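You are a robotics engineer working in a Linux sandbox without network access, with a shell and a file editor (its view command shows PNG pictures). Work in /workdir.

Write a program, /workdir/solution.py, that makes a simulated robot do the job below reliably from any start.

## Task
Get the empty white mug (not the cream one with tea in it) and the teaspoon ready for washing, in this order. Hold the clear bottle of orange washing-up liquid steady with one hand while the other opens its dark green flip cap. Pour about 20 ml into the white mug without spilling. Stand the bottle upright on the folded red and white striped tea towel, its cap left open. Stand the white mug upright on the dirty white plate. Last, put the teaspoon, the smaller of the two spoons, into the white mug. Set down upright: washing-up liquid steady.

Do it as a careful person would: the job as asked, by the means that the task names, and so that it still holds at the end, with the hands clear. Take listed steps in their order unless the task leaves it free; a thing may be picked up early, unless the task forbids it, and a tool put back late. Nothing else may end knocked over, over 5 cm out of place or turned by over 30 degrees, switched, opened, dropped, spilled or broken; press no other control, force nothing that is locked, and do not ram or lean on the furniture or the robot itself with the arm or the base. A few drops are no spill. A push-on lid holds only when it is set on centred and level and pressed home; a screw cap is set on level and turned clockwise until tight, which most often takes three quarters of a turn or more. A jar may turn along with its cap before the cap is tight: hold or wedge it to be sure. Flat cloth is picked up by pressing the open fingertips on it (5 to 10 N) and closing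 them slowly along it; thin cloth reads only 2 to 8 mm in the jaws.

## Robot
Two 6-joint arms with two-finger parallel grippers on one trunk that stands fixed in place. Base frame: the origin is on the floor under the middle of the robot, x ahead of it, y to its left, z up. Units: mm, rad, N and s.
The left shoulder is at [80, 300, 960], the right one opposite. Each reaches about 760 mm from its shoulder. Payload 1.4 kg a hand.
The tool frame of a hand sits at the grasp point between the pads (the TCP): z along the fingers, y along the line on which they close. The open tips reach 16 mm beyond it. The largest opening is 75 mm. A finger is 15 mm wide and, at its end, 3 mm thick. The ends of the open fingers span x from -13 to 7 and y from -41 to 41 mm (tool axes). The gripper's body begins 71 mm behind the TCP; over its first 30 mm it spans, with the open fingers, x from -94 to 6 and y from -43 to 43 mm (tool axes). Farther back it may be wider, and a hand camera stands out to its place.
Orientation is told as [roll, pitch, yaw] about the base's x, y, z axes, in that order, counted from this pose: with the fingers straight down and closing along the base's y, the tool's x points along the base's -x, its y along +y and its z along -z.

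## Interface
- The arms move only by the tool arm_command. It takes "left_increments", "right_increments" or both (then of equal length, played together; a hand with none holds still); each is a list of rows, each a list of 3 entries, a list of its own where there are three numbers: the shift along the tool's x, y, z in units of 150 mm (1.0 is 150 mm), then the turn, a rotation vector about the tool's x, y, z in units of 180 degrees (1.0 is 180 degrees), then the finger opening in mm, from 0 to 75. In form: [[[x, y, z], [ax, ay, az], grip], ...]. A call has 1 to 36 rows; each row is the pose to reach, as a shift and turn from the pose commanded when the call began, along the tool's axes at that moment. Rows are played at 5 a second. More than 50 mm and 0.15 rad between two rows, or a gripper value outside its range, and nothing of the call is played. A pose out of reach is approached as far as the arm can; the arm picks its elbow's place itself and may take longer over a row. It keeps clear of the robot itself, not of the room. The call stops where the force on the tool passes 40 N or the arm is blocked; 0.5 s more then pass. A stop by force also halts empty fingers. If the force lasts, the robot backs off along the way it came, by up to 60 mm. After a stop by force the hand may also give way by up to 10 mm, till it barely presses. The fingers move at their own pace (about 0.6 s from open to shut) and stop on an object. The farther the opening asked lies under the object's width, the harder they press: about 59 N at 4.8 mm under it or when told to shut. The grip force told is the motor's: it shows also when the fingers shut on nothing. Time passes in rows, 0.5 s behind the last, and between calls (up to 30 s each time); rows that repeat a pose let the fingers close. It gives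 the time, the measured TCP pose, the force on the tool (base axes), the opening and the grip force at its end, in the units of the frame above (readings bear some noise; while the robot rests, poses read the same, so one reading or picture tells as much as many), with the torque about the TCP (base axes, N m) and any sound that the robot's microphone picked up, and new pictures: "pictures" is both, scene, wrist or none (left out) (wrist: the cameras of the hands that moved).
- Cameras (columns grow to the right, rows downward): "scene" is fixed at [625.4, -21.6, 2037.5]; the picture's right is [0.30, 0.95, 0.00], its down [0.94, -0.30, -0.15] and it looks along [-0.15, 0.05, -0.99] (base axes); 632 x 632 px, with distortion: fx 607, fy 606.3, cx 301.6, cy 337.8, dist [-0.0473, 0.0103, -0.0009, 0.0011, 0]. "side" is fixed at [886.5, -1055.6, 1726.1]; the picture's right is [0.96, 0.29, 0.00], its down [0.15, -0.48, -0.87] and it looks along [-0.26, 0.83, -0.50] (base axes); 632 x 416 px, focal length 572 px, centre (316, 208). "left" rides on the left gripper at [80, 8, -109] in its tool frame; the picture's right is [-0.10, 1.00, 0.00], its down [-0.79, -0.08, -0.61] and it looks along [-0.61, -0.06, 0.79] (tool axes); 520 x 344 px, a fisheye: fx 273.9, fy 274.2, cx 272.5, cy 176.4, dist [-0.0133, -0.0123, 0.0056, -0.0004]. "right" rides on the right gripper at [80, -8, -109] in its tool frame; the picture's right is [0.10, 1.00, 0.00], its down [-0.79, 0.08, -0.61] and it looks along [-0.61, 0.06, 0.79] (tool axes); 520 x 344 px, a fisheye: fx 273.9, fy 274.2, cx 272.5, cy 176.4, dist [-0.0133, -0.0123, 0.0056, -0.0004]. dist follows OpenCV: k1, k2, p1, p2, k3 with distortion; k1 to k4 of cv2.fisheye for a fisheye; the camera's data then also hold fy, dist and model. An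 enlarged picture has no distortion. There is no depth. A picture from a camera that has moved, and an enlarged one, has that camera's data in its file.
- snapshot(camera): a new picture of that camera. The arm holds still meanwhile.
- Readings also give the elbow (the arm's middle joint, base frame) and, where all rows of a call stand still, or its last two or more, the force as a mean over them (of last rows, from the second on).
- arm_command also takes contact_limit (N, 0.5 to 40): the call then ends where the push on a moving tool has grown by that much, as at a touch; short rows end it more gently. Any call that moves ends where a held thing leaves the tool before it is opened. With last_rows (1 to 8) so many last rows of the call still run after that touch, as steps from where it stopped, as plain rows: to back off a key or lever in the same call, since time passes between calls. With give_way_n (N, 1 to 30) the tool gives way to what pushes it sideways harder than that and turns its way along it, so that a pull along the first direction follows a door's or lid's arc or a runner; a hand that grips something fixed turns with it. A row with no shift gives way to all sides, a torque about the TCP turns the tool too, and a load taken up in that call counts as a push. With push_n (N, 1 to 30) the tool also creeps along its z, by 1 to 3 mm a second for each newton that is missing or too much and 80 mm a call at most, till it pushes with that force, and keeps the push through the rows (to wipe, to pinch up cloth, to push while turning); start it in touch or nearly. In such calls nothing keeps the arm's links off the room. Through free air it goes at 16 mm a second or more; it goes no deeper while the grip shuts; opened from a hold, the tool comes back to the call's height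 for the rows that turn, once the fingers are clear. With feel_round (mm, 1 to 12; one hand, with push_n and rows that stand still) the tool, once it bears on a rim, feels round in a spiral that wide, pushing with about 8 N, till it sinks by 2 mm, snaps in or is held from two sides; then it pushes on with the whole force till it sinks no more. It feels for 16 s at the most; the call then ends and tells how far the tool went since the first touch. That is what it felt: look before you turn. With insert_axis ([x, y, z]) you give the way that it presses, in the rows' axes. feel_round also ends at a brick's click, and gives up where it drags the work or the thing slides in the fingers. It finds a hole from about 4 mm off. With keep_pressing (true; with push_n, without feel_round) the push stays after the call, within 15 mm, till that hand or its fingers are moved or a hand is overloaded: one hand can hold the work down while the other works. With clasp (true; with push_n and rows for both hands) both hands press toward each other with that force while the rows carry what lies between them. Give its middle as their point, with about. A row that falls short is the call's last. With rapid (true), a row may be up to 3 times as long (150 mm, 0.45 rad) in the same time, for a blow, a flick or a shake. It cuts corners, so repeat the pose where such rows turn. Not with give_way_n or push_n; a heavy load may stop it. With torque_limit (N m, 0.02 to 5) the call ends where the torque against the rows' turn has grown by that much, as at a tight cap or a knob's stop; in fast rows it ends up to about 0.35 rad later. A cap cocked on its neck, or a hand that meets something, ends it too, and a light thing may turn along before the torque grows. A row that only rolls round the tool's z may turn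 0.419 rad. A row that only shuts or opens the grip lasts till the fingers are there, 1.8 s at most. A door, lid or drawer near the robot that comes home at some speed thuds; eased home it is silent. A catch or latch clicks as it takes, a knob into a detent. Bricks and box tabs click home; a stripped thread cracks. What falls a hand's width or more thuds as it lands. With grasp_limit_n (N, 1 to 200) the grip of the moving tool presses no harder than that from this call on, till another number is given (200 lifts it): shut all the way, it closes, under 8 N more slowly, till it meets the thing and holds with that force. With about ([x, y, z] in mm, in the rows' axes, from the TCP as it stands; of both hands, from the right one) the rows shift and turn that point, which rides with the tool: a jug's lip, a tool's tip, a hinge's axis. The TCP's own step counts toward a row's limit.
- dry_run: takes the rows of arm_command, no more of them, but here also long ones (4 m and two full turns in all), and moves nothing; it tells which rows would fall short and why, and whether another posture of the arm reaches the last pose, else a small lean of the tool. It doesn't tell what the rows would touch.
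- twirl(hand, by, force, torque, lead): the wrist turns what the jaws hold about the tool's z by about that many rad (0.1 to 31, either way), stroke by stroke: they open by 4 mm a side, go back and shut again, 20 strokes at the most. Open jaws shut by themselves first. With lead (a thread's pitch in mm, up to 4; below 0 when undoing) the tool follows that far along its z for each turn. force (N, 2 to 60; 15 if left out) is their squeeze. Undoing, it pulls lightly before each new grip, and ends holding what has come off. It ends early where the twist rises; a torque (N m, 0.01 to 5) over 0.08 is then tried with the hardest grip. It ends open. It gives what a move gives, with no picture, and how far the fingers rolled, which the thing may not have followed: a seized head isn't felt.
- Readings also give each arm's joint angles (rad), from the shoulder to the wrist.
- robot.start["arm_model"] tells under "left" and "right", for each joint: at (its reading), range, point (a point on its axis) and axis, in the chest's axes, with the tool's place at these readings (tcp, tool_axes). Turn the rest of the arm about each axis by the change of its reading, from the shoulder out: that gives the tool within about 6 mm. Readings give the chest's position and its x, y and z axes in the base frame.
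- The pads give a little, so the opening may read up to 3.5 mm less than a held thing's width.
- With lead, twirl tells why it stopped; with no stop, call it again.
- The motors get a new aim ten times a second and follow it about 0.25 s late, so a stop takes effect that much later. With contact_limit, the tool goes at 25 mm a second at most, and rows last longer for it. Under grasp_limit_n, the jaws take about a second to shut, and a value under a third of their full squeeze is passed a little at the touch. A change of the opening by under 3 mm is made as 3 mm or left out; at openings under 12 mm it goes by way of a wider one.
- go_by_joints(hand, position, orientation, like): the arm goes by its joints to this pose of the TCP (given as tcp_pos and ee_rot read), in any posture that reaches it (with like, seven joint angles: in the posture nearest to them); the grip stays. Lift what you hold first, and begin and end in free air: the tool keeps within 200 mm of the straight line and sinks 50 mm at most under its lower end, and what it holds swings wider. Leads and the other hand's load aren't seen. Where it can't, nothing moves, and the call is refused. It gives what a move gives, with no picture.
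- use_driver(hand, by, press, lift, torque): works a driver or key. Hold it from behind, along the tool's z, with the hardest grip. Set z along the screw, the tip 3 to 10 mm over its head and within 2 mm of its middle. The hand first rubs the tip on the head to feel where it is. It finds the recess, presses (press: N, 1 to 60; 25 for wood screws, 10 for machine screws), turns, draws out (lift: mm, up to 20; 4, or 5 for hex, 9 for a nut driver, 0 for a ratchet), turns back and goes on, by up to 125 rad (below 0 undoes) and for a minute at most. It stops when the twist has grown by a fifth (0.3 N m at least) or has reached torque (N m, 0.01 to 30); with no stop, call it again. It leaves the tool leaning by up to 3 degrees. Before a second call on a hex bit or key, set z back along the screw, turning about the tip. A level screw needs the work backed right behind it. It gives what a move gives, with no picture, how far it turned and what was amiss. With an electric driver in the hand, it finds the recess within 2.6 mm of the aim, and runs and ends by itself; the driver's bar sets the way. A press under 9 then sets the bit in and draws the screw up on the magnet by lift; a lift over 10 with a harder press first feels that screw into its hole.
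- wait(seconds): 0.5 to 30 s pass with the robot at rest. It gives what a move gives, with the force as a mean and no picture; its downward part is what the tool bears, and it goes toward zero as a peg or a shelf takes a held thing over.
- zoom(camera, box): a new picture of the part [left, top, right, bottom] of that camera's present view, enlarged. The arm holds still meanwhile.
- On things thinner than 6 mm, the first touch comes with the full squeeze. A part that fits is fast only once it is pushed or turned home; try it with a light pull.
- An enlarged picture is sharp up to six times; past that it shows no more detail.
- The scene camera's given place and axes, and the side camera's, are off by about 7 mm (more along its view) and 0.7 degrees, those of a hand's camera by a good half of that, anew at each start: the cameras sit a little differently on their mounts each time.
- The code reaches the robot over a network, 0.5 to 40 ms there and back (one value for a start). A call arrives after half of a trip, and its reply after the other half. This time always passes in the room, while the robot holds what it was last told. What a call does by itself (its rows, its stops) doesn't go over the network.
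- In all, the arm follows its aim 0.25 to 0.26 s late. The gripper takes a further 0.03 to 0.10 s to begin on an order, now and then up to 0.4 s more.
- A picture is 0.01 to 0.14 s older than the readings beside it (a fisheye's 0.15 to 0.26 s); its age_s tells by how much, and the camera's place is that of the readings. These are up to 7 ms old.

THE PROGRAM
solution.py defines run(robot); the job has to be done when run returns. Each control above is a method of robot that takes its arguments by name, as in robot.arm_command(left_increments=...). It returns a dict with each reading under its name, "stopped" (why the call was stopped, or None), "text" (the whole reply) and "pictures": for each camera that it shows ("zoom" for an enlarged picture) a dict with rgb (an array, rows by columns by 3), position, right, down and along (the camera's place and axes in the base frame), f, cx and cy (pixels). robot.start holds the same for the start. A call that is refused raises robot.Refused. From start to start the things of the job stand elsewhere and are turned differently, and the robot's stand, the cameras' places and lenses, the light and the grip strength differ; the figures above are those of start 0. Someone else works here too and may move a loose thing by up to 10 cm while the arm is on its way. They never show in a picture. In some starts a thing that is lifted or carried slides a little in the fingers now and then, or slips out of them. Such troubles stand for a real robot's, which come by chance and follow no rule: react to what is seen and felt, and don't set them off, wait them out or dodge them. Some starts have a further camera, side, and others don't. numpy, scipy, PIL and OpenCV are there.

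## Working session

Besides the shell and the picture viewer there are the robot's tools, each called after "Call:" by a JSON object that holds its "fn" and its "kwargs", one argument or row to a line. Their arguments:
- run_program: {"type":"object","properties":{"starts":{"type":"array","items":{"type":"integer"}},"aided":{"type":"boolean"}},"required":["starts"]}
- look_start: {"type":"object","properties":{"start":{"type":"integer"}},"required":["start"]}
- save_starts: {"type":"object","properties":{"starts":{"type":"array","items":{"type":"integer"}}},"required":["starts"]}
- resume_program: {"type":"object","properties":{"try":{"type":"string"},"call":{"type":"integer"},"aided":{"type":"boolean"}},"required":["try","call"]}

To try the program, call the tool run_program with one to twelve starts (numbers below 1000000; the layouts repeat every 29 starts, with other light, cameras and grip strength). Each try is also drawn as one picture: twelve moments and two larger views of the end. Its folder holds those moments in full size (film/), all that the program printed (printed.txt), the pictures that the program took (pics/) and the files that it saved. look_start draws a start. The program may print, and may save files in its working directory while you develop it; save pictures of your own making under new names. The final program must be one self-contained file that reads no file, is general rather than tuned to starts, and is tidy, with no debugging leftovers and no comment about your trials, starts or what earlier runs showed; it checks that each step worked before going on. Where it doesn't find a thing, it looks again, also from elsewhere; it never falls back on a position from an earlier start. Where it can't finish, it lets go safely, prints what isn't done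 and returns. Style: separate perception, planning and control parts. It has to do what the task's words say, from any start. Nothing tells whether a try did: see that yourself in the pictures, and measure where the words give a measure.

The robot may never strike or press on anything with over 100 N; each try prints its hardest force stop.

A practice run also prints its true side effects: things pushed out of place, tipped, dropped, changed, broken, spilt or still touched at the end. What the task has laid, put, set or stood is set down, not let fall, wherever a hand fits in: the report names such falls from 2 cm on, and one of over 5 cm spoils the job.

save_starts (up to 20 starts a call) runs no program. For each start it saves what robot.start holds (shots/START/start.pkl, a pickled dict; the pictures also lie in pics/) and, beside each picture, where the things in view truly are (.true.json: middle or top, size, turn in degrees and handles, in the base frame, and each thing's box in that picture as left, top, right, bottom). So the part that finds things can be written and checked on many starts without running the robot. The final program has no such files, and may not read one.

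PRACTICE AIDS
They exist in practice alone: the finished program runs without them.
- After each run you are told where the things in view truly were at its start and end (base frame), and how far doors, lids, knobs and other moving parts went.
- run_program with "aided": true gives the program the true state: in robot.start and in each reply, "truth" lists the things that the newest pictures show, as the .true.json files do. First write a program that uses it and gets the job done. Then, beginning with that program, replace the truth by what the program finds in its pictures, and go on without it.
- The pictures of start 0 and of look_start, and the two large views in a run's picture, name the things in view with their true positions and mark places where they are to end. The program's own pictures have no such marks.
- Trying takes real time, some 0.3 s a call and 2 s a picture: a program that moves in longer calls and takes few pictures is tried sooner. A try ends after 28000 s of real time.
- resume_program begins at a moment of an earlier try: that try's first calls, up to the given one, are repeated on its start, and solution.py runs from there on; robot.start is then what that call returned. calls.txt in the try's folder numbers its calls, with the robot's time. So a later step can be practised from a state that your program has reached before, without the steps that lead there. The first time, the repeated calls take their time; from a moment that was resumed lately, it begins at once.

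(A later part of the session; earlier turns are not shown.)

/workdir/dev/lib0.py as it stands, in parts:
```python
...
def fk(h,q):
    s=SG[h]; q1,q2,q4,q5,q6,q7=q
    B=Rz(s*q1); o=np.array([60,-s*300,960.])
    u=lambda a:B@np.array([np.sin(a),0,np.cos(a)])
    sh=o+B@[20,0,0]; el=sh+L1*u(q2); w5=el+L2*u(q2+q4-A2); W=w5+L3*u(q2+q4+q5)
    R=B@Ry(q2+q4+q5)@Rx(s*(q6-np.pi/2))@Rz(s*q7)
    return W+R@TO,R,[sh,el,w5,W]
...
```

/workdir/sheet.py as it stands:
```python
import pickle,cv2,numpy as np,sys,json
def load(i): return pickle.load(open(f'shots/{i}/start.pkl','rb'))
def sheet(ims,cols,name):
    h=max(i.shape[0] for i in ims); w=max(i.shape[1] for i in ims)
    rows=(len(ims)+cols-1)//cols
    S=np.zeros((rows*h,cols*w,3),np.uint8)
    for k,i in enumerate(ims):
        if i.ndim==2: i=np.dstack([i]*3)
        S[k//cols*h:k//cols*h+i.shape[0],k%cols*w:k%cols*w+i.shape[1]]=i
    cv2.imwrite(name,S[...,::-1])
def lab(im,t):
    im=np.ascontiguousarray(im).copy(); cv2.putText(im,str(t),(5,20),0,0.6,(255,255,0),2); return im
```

View /workdir/view/a.png

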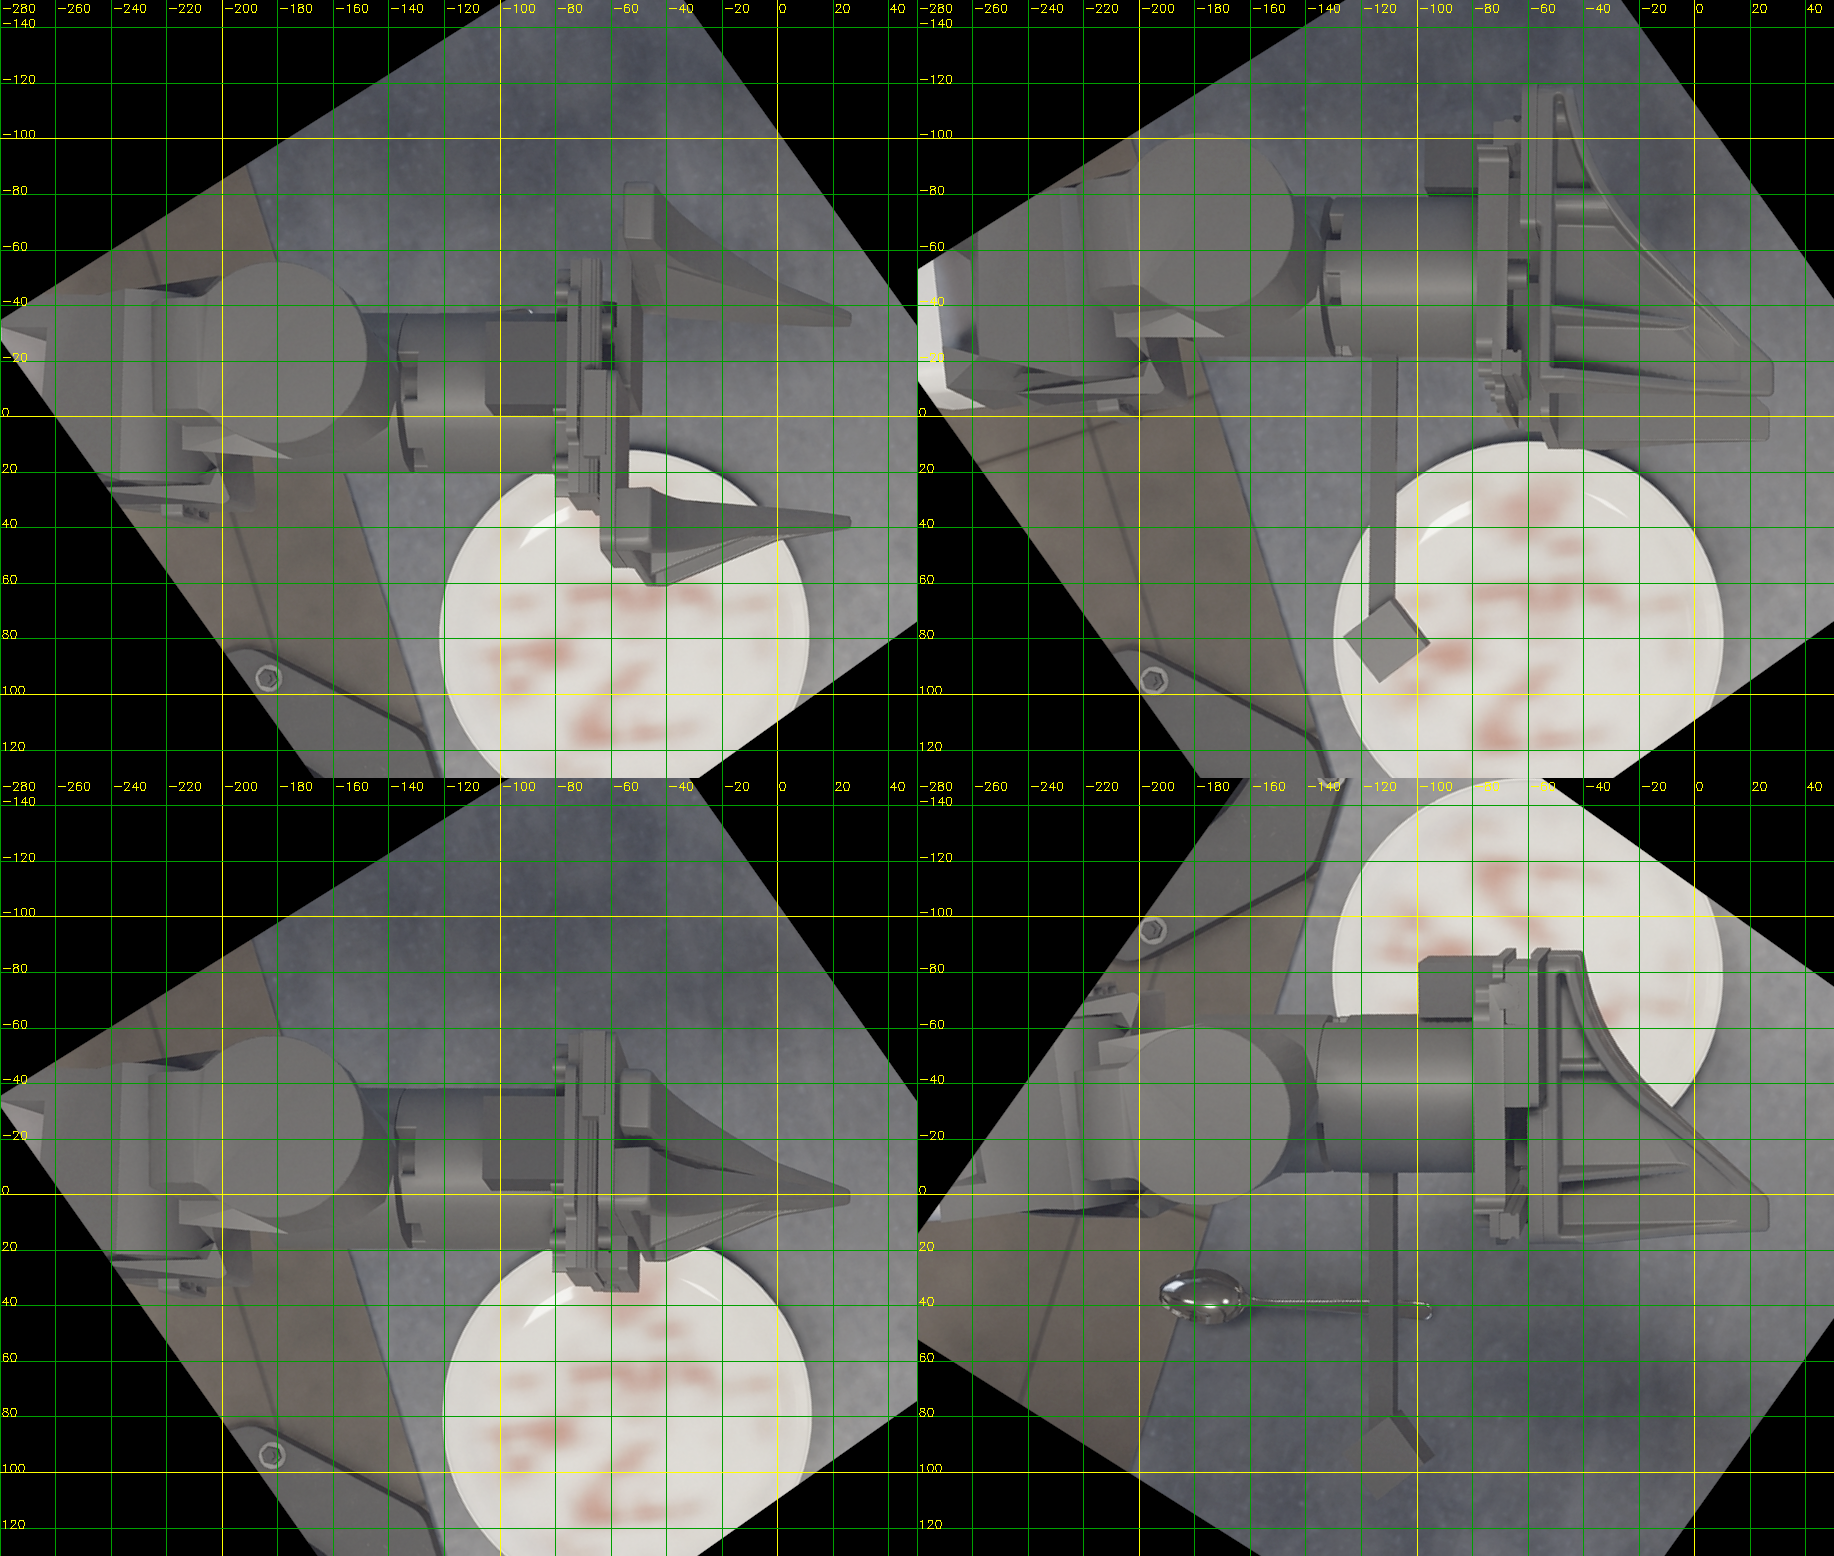

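```bash
cd /workdir; python3 - <<'E'
from sheet import *
exec(open('dev/lib0.py').read())
for i in range(20):
    s=load(i); c=s['pictures']['scene']
    cs=[]
    for u,v in ((0,0),(632,0),(632,632),(0,632)):
        d=np.array(c['along'])+np.array(c['right'])*(u-c['cx'])/c['f']+np.array(c['down'])*(v-c['cy'])/c['f']; o=np.array(c['position']); cs.append((o+d*(900-o[2])/d[2])[:2].round().astype(int).tolist())
    print(i,c['position'],round(c['f']),s['left_tcp_pos'],s['right_tcp_pos'],s['chest position'],cs)
print(s.keys()); print({k:(v if k!='rgb' else 0) for k,v in c.items()})
for q in ([0,-0.9,1.6,0.9,1.57,0],[0,-0.9,2.0,0.8,1.57,0],[0,-0.7,2.1,0.9,1.57,0]):
    p,R,J=fk('right',np.array(q)); print(p,J,p+R@[88,0,-121],p+R@[-94,0,-53])
E
```

```text
0 [ 625.4  -21.6 2037.5] 607 [305.7, 299.9, 884.8] [305.7, -301.5, 884.1] [0.0, -0.1, 960.0] [[-411, -352], [-16, 901], [1131, 430], [796, -633]]
1 [ 391.3  102.4 2068.2] 678 [305.6, 300.0, 884.2] [302.7, -302.1, 884.2] [-0.0, 0.0, 960.0] [[1180, 672], [1190, -507], [66, -444], [57, 595]]
2 [ 380.8  -14.2 2011.2] 725 [306.8, 299.6, 885.0] [305.4, -298.6, 884.1] [0.0, -0.1, 960.1] [[777, 777], [1285, -142], [376, -569], [-71, 240]]
3 [ 622.7   -5.8 2060.1] 622 [303.3, 299.9, 887.3] [306.4, -299.0, 884.2] [0.1, 0.2, 960.1] [[-503, 36], [285, 1105], [1216, 273], [562, -615]]
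4 [ 506.3  363.3 1998.8] 707 [305.9, 299.8, 884.7] [307.1, -302.2, 884.5] [0.1, -0.1, 960.2] [[1049, -607], [-128, -584], [31, 508], [945, 490]]
5 [ 375.9    4.7 2045.2] 601 [307.0, 302.4, 886.3] [303.5, -302.4, 884.7] [0.0, -0.0, 959.8] [[1148, 777], [1367, -535], [115, -641], [-72, 479]]
6 [ 268.7 -297.9 2005.1] 685 [305.0, 300.1, 884.5] [303.0, -300.6, 884.5] [-0.2, 0.0, 960.0] [[384, 994], [1472, 262], [636, -631], [-143, -107]]
7 [ 764.3  266.8 2017.2] 713 [299.4, 245.9, 885.2] [307.3, -302.9, 884.4] [-0.1, 0.1, 960.1] [[89, -819], [-543, 283], [569, 707], [1025, -88]]
8 [ 417.9  329.  2050.4] 666 [307.0, 302.5, 887.6] [308.6, -300.2, 886.2] [-0.1, 0.0, 960.1] [[943, -594], [-283, -512], [-99, 633], [924, 564]]
9 [ 324.5  257.9 2012.9] 752 [398.2, 301.8, 885.2] [399.5, -300.4, 887.6] [0.1, -0.1, 960.0] [[1269, 156], [619, -673], [-109, 11], [436, 707]]
10 [ 496.   303.1 2027.2] 690 [295.1, 376.1, 884.7] [306.4, -301.9, 884.1] [0.1, 0.1, 960.0] [[902, -754], [-303, -540], [31, 556], [977, 389]]
11 [ 619.6  319.1 1991.7] 676 [305.6, 300.2, 884.8] [395.2, -297.7, 884.5] [0.1, -0.0, 960.0] [[744, -902], [-422, -385], [215, 618], [1074, 237]]
12 [ 742.6  311.5 1968.3] 680 [397.8, 299.8, 886.2] [397.8, -300.2, 884.9] [-0.0, 0.1, 960.1] [[421, -971], [-550, -84], [420, 666], [1094, 51]]
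13 [ 582.3 -227.3 2057. ] 596 [306.2, 300.4, 884.8] [303.2, -299.8, 884.7] [-0.0, 0.0, 960.1] [[-473, 412], [818, 1022], [1243, -238], [217, -722]]
14 [ 365.2 -169.1 2029.3] 583 [305.7, 298.9, 883.6] [305.2, -300.1, 884.0] [-0.1, 0.0, 960.1] [[259, 1146], [1573, 451], [767, -660], [-221, -137]]
15 [ 307.9 -316.2 2009.8] 681 [306.7, 302.4, 884.9] [305.9, -300.1, 884.4] [0.1, 0.0, 960.1] [[208, 1045], [1448, 487], [739, -563], [-124, -175]]
16 [ 591.   -27.1 2056.1] 576 [308.1, 302.1, 885.1] [306.4, -300.3, 884.6] [0.1, -0.0, 959.9] [[-587, 31], [291, 1154], [1263, 234], [532, -700]]
17 [ 776.4 -180.1 2073.6] 592 [308.4, 297.1, 885.8] [307.7, -300.3, 884.7] [-0.3, -0.0, 960.1] [[-718, -367], [-67, 1115], [1172, 293], [716, -744]]
18 [ 271.9 -309.9 2247. ] 632 [399.0, 300.8, 886.3] [298.4, -244.4, 884.2] [0.1, 0.0, 960.1] [[949, 653], [1417, -724], [76, -1085], [-336, 130]]
19 [ 251.3  150.1 2012.7] 562 [302.6, 299.9, 891.0] [306.0, -298.8, 884.3] [0.1, -0.1, 959.9] [[1484, 666], [1214, -832], [-114, -389], [88, 732]]
dict_keys(['stopped', 'text', 't', 'left_tcp_pos', 'left_ee_rot', 'left_force', 'left_wrist_torque', 'left_opening', 'left_gripper_force', 'left_joint angles', 'left_elbow', 'right_tcp_pos', 'right_ee_rot', 'right_force', 'right_wrist_torque', 'right_opening', 'right_gripper_force', 'right_joint angles', 'right_elbow', 'chest position', 'chest axes', 'pictures', 'arm_model'])
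{'position': array([ 251.3,  150.1, 2012.7]), 'right': array([-0.18, -0.98,  0.  ]), 'down': array([-0.95,  0.17, -0.25]), 'along': array([ 0.24, -0.04, -0.97]), 'f': 562.5, 'cx': 301.6, 'cy': 337.8, 'fy': 561.9, 'dist': array([-0.05,  0.01, -0.  ,  0.  ,  0.  ]), 'model': 'radial', 'age_s': 0.11, 'rgb': 0}
[ 224.06 -299.87 1299.35] [array([  80., -300.,  960.]), array([-126.8 , -300.  , 1124.11]), array([ -14.86, -300.  , 1350.15]), array([  59.01, -300.  , 1347.99])] [ 100.54 -299.96 1214.92] [ 173.82 -299.91 1394.86]
[ 277.56 -299.87 1169.58] [array([  80., -300.,  960.]), array([-126.8 , -300.  , 1124.11]), array([  64.33, -300.  , 1288.71]), array([ 134.26, -300.  , 1264.82])] [ 134.61 -299.96 1125.42] [ 257.8  -299.91 1275.67]
[ 291.17 -299.87 1069.93] [array([  80., -300.,  960.]), array([ -90.07, -300.  , 1161.92]), array([ 141.16, -300.  , 1262.69]), array([ 196.27, -300.  , 1213.46])] [ 142.31 -299.96 1084.92] [ 314.28 -299.91 1175.33]
```

```bash
mkdir -p /workdir/src; cd /workdir; cat > src/10_head.py <<'E'
"""Get the white mug and the teaspoon ready for washing.

The file has five parts: geometry, perception, planning, control and the job itself.
Lengths are in mm, angles in rad and forces in N. A pose is a 4x4 matrix in the base frame as the
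scene camera measures it; each arm's model is shifted into that frame by what its hand camera sees.
"""
from dataclasses import dataclass, field
from itertools import product

import cv2
import numpy as np
from scipy import ndimage, optimize
from scipy.sparse.csgraph import dijkstra
from scipy.spatial.transform import Rotation

# ======================================================================================
# Geometry: the things, poses and the arms' kinematics
# ======================================================================================

rad = np.radians
UP = np.array([0.0, 0.0, 1.0])
WORKTOP = 900.0

# A thing's frame has its origin where it stands. Its x runs along the bottle's wide side (the
# cap's tab is toward -y, the hinge toward +y), toward the mug's handle or toward the spoon's bowl.
BOTTLE_RADII = (41.0, 23.0)
BOTTLE_THICKNESS = 44.6
COLLAR_RADIUS, COLLAR_FOOT, COLLAR_TOP = 15.6, 195.0, 213.5
LID_RADIUS, LID_TOP, HINGE_OFFSET = 12.4, 222.5, 14.0
TAB_REACH, TAB_HALF_WIDTH = 17.0, 6.75
MUG_RADIUS, MUG_BORE, MUG_HEIGHT, MUG_FLOOR = 39.0, 34.5, 95.0, 6.0
PLATE_RADIUS, PLATE_RIM, PLATE_WELL = 100.0, 19.0, 6.0
TOWEL_SIDE, TOWEL_HEIGHT = 160.0, 16.0
SPOON_LENGTH = 140.0


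class Trouble(Exception):
    """A step did not go as planned."""


def shift(x=0.0, y=0.0, z=0.0):
    """Translations; the arguments broadcast."""
    x, y, z = np.broadcast_arrays(x, y, z)
    pose = np.zeros(x.shape + (4, 4)) + np.eye(4)
    pose[..., 0, 3], pose[..., 1, 3], pose[..., 2, 3] = x, y, z
    return pose


def turn(axis, angle):
    """Rotations about the axis "x", "y" or "z"."""
    i, j = {"x": (1, 2), "y": (2, 0), "z": (0, 1)}[axis]
    pose = np.zeros(np.shape(angle) + (4, 4)) + np.eye(4)
    pose[..., i, i] = pose[..., j, j] = np.cos(angle)
    pose[..., j, i], pose[..., i, j] = np.sin(angle), -np.sin(angle)
    return pose


def standing(x, y, yaw=0.0, z=WORKTOP):
    return shift(x, y, z) @ turn("z", yaw)


def pointing(yaw, pitch):
    """Orientation of a hand whose fingers point toward yaw and downward by pitch."""
    return turn("z", yaw) @ turn("y", np.pi / 2 + np.asarray(pitch))


def inverse(pose):
    return np.linalg.inv(pose)


def place_of(pose):
    return pose[..., :3, 3]


def yaw_of(pose):
    return np.arctan2(pose[..., 1, 0], pose[..., 0, 0])


def transform(pose, points):
    """Points of a pose's frame in the outer frame."""
    points = np.asarray(points, float)
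    if points.ndim == 1:
        return pose[..., :3, :3] @ points + pose[..., :3, 3]
    return points @ np.swapaxes(pose[..., :3, :3], -1, -2) + pose[..., None, :3, 3]


def wrap(angle):
    return (angle + np.pi) % (2 * np.pi) - np.pi


def length(vectors):
    return np.linalg.norm(vectors, axis=-1)


def rotation_vector(pose):
    return Rotation.from_matrix(pose[..., :3, :3]).as_rotvec()


def straight(start, end):
    """Closely spaced poses on the straight way from one pose to another."""
    spin = rotation_vector(inverse(start) @ end)
    step = place_of(end) - place_of(start)
    share = np.linspace(0, 1, 2 + int(max(length(step) / 8, length(spin) / 0.05)))[:, None]
    poses = shift(*(place_of(start) + share * step).T)
    poses[:, :3, :3] = start[:3, :3] @ Rotation.from_rotvec(share * spin).as_matrix()
    return poses


def through(*poses):
    return np.concatenate([straight(a, b) for a, b in zip(poses, poses[1:])])


class Kinematics:
    """One arm: a swivel, three parallel bends, a sideways tilt of the wrist and a roll."""

    LIMITS = np.array([[-2.583, -1.536, 0.035, -1.536, 0.035, -2.059],
                       [3.019, 2.059, 3.054, 1.536, 3.107, 2.059]])
    SHOULDER, UPPER_ARM, FOREARM, FOREARM_KINK, WRIST = 20.0, 264.0, 252.24, 0.2402, 73.9
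    TOOL = shift(43.8, 0.0, 166.4)
    LEAST_ELBOW_BEND, MOST_WRIST_TILT = 0.22, rad(76)

    def __init__(self, side, chest):
        self.side = side
        self.sign = -1 if side == "left" else 1
        self.mount = np.asarray(chest, float) + [60.0, -300.0 * self.sign, 0.0]
        self.offset = np.zeros(3)

    @property
    def origin(self):
        return self.mount + self.offset

    def frames(self, joints):
        """The frame behind each joint, and last the tool's."""
        swivel, shoulder, elbow, bend, tilt, roll = np.moveaxis(np.asarray(joints, float), -1, 0)
        links = [turn("z", self.sign * swivel),
                 shift(self.SHOULDER) @ turn("y", shoulder),
                 shift(z=self.UPPER_ARM) @ turn("y", elbow - self.FOREARM_KINK),
                 shift(z=self.FOREARM) @ turn("y", bend + self.FOREARM_KINK),
                 shift(z=self.WRIST) @ turn("x", self.sign * (tilt - np.pi / 2)),
                 turn("z", self.sign * roll),
                 self.TOOL]
        frames = [shift(*self.origin)]
        for link in links:
            frames.append(frames[-1] @ link)
        return frames[1:]

    def pose(self, joints):
        return self.frames(joints)[-1]

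    def solve(self, pose):
        """Joint angles for tool poses, and their slack to the nearest limit (below 0: out of reach)."""
        wrist = place_of(pose @ inverse(self.TOOL)) - self.origin
        swivel = np.arctan2(wrist[..., 1], wrist[..., 0])
        local = turn("z", -swivel) @ pose
        tilt = -np.arcsin(np.clip(local[..., 1, 2], -1, 1))
        roll = np.arctan2(local[..., 1, 0], local[..., 1, 1])
        slope = np.arctan2(local[..., 0, 2], local[..., 2, 2]) % (2 * np.pi)
        out = length(wrist[..., :2]) - self.SHOULDER - self.WRIST * np.sin(slope)
        rise = wrist[..., 2] - self.WRIST * np.cos(slope)
        upper, fore = self.UPPER_ARM, self.FOREARM
        elbow = np.arccos(np.clip((out ** 2 + rise ** 2 - upper ** 2 - fore ** 2) / (2 * upper * fore), -1, 1))
        shoulder = np.arctan2(out, rise) - np.arctan2(fore * np.sin(elbow), upper + fore * np.cos(elbow))
        joints = np.stack([self.sign * swivel, shoulder, elbow + self.FOREARM_KINK,
                           slope - shoulder - elbow - self.FOREARM_KINK,
                           np.pi / 2 + self.sign * tilt, self.sign * roll], -1)
        slack = np.minimum(joints - self.LIMITS[0], self.LIMITS[1] - joints).min(-1)
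        return joints, np.minimum.reduce([slack, elbow - self.LEAST_ELBOW_BEND, self.MOST_WRIST_TILT - abs(tilt)])

    def jacobian(self, joints, point):
        """How a point that rides with the tool moves and turns with each joint: [..., joint, 6]."""
        frames = self.frames(joints)
        point = transform(frames[-1], point)
        signs = [self.sign, 1, 1, 1, self.sign, self.sign]
        axes = [sign * frame[..., :3, column] for frame, column, sign in zip(frames, (2, 1, 1, 1, 0, 2), signs)]
        return np.stack([np.concatenate([np.cross(axis, point - place_of(frame)), axis], -1)
                         for frame, axis in zip(frames, axes)], -2)


E
cat > src/40_control.py <<'E'
# ======================================================================================
# Control: moving the soft arms
# ======================================================================================

PARKED = np.array([0.0, -0.7, 1.9, 0.75, np.pi / 2, 0.0])
BRISK, STEADY, GENTLE = 36.0, 22.0, 9.0


class Link:
    """The line to the robot; it keeps the newest readings."""

    def __init__(self, robot):
        self.robot = robot
        self.readings = dict(robot.start)

    def call(self, control, **arguments):
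        try:
            reply = getattr(self.robot, control)(**arguments)
        except self.robot.Refused as refusal:
            raise Trouble(f"{control} was refused: {refusal}") from refusal
        self.readings.update(reply)
        return reply


class Arm:
    """Follows joint paths, aiming beyond them by what friction and the load take away."""

    STIFFNESS = np.array([40.0, 40.0, 40.0, 10.0, 10.0, 10.0])
    FRICTION = np.array([4.0, 9.0, 8.0, 9.0, 6.0, 6.0]) / 1000
    ROWS_PER_CALL, TURN_PER_MM = 36, 0.0036

    def __init__(self, link, side):
        self.link, self.side = link, side
        self.model = Kinematics(side, link.readings["chest position"])
        self.aim = self.joints
        self.bias = np.zeros(6)
        self.heading = np.zeros(6)
        self.opening = 75.0
        self.weight, self.weight_centre = 0.0, np.zeros(3)
        self.held, self.grasp = None, None

    @property
    def joints(self):
        return np.delete(np.array(self.link.readings[self.side + "_joint angles"]), 2)

    @property
    def pose(self):
        return self.model.pose(self.joints)

    @property
    def gap(self):
        return self.link.readings[self.side + "_opening"]

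    def sag(self, joints):
        """How far each joint gives under one newton of load."""
        return -self.model.jacobian(joints, self.weight_centre)[..., 2] / 1000 / self.STIFFNESS

    def follow(self, path, pace=STEADY, weight=None, free=True):
        """Follow a joint path. weight is the load at its end; free says that nothing is touched there."""
        path = self._paced(path, pace)
        weights = np.linspace(self.weight, self.weight if weight is None else weight, len(path) + 1)[1:]
        self.weight = weights[-1]
        self.play(path + self._lead(path) - weights[:, None] * self.sag(path))
        if free:
            self.bias += 0.5 * (path[-1] - self.joints)

    def trace(self, poses, pace=STEADY, **options):
        path, slack = self.model.solve(poses)
        if slack.min() < -0.12:
            raise Trouble(f"the {self.side} hand cannot reach along its way")
        self.follow(path, pace, **options)

    def glide(self, pose, pace=STEADY, **options):
        self.trace(straight(self.pose, pose), pace, **options)

    def settle(self, pose, tolerance=2.0):
        """Come to rest within tolerance of a pose in free air."""
        for _ in range(4):
            miss = inverse(self.pose) @ pose
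            if length(place_of(miss)) < tolerance and length(rotation_vector(miss)) < 0.02:
                return
            self.glide(pose, GENTLE)

    def fingers(self, opening, **options):
        self.opening = float(opening)
        self._send([np.eye(4)] * 3, **options)

    def play(self, aims):
        """Send the motors through these joint angles, one row each where a row can step that far."""
        aims = np.vstack([self.aim, aims])
        steps = self._steps(aims)
        parts = np.ceil(np.maximum(steps[0] / 48, steps[1] / 0.145).clip(1e-9)).astype(int)
        rows = np.concatenate([np.linspace(a, b, n + 1)[1:] for a, b, n in zip(aims, aims[1:], parts)])
        for batch in np.array_split(rows, -(-len(rows) // self.ROWS_PER_CALL)):
            self._send(inverse(self.model.pose(self.aim)) @ self.model.pose(batch))
            self.aim = batch[-1]

    def _send(self, moves, **options):
        rows = [[(place_of(move) / 150).tolist(), (rotation_vector(move) / np.pi).tolist(), self.opening]
                for move in moves]
        reply = self.link.call("arm_command", **{self.side + "_increments": rows}, **options)
        if reply["stopped"]:
            self.aim, self.bias = self.joints - self.weight * self.sag(self.joints), np.zeros(6)
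            raise Trouble(f"the {self.side} arm stopped: {reply['stopped']}")

    def _steps(self, path):
        poses = self.model.pose(path)
        moves = inverse(poses[:-1]) @ poses[1:]
        return length(place_of(moves)), length(rotation_vector(moves))

    def _paced(self, path, pace):
        """The path in rows of at most pace mm, eased at both ends."""
        travel, spin = self._steps(path)
        along = np.concatenate([[0], np.cumsum(np.maximum(travel, spin / self.TURN_PER_MM) + 1e-6)])
        count = int(along[-1] / pace + 2.5) if along[-1] > 4 else 1
        speed = np.minimum(np.minimum(np.arange(count), np.arange(count)[::-1]) + 1, 3)
        marks = np.cumsum(speed) / speed.sum() * along[-1]
        return np.stack([np.interp(marks, along, joint) for joint in path.T], -1)

    def _lead(self, path):
        """The learnt bias, and a lead over friction in the way that each joint last moved."""
        last, leads = self.joints, []
        for joints in path:
            moving = abs(joints - last) > 0.0015
            self.heading = np.where(moving, np.sign(joints - last), self.heading)
            last = np.where(moving, joints, last)
            leads.append(self.bias + self.FRICTION * self.heading)
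        return np.array(leads)


E
cat > dev/c1.py <<'E'
import pickle
def run(robot):
    link=Link(robot); arms=[Arm(link,s) for s in ('left','right')]; out={}
    for a in arms:
        a.glide(shift(-30,0,125)@a.pose,BRISK)
        a.follow(np.linspace(a.joints,PARKED,30),BRISK); print(a.joints-PARKED,a.bias)
    r=link.call('snapshot',camera='scene'); c=r['pictures']['scene']; out['scene']=c; out['truth']=r['truth']; out['q']=[a.joints for a in arms]
    def pr(X):
        d=np.asarray(X,float)-c['position']; x,y,z=d@c['right'],d@c['down'],d@c['along']; x/=z;y/=z; g=1-0.047*(x*x+y*y); return c['cx']+c['f']*x*g,c['cy']+c['f']*y*g
    for t in r['truth']:
        n=t['name']
        if n=='mug' and ('mug' in out or abs(t['foot_top_z'][1]-995)>2): continue
        if n in ('washing-up liquid bottle','mug','teaspoon'):
            u,v=pr(t['centre']); h=55; u=np.clip(u,h,632-h); v=np.clip(v,h,632-h)
            out[n]=link.call('zoom',camera='scene',box=[int(u-h),int(v-h),int(u+h),int(v+h)])['pictures']['zoom']
    pickle.dump(out,open('look.pkl','wb'))
E
cat > /tmp/t.py <<'E'
exec(open('src/10_head.py').read())
g={}; exec(open('dev/lib0.py').read(),g)
for s in ('left','right'):
    k=Kinematics(s,[0,0,960]); q=np.array([0.3,0.2,1.5,0.3,1.2,0.5]); T=k.pose(q); print(T[:3,3]-g['fk'](s,q)[0],abs(T[:3,:3]-g['fk'](s,q)[1]).max(),k.solve(T))
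    J=k.jacobian(q,[1,2,3.]); print(abs(J[:,:3]-np.array([(transform(k.pose(q+1e-6*e),[1,2,3.])-transform(T,[1,2,3.]))/1e-6 for e in np.eye(6)])).max())
E
python3 /tmp/t.py; cat src/10_head.py src/40_control.py dev/c1.py > solution.py
```

```text
[ 0. -0.  0.] 3.3306690738754696e-16 (array([0.3, 0.2, 1.5, 0.3, 1.2, 0.5]), np.float64(0.9556539047207938))
0.00023461424586912472
[0. 0. 0.] 3.3306690738754696e-16 (array([0.3, 0.2, 1.5, 0.3, 1.2, 0.5]), np.float64(0.9556539047207938))
0.00023430774402299903
```

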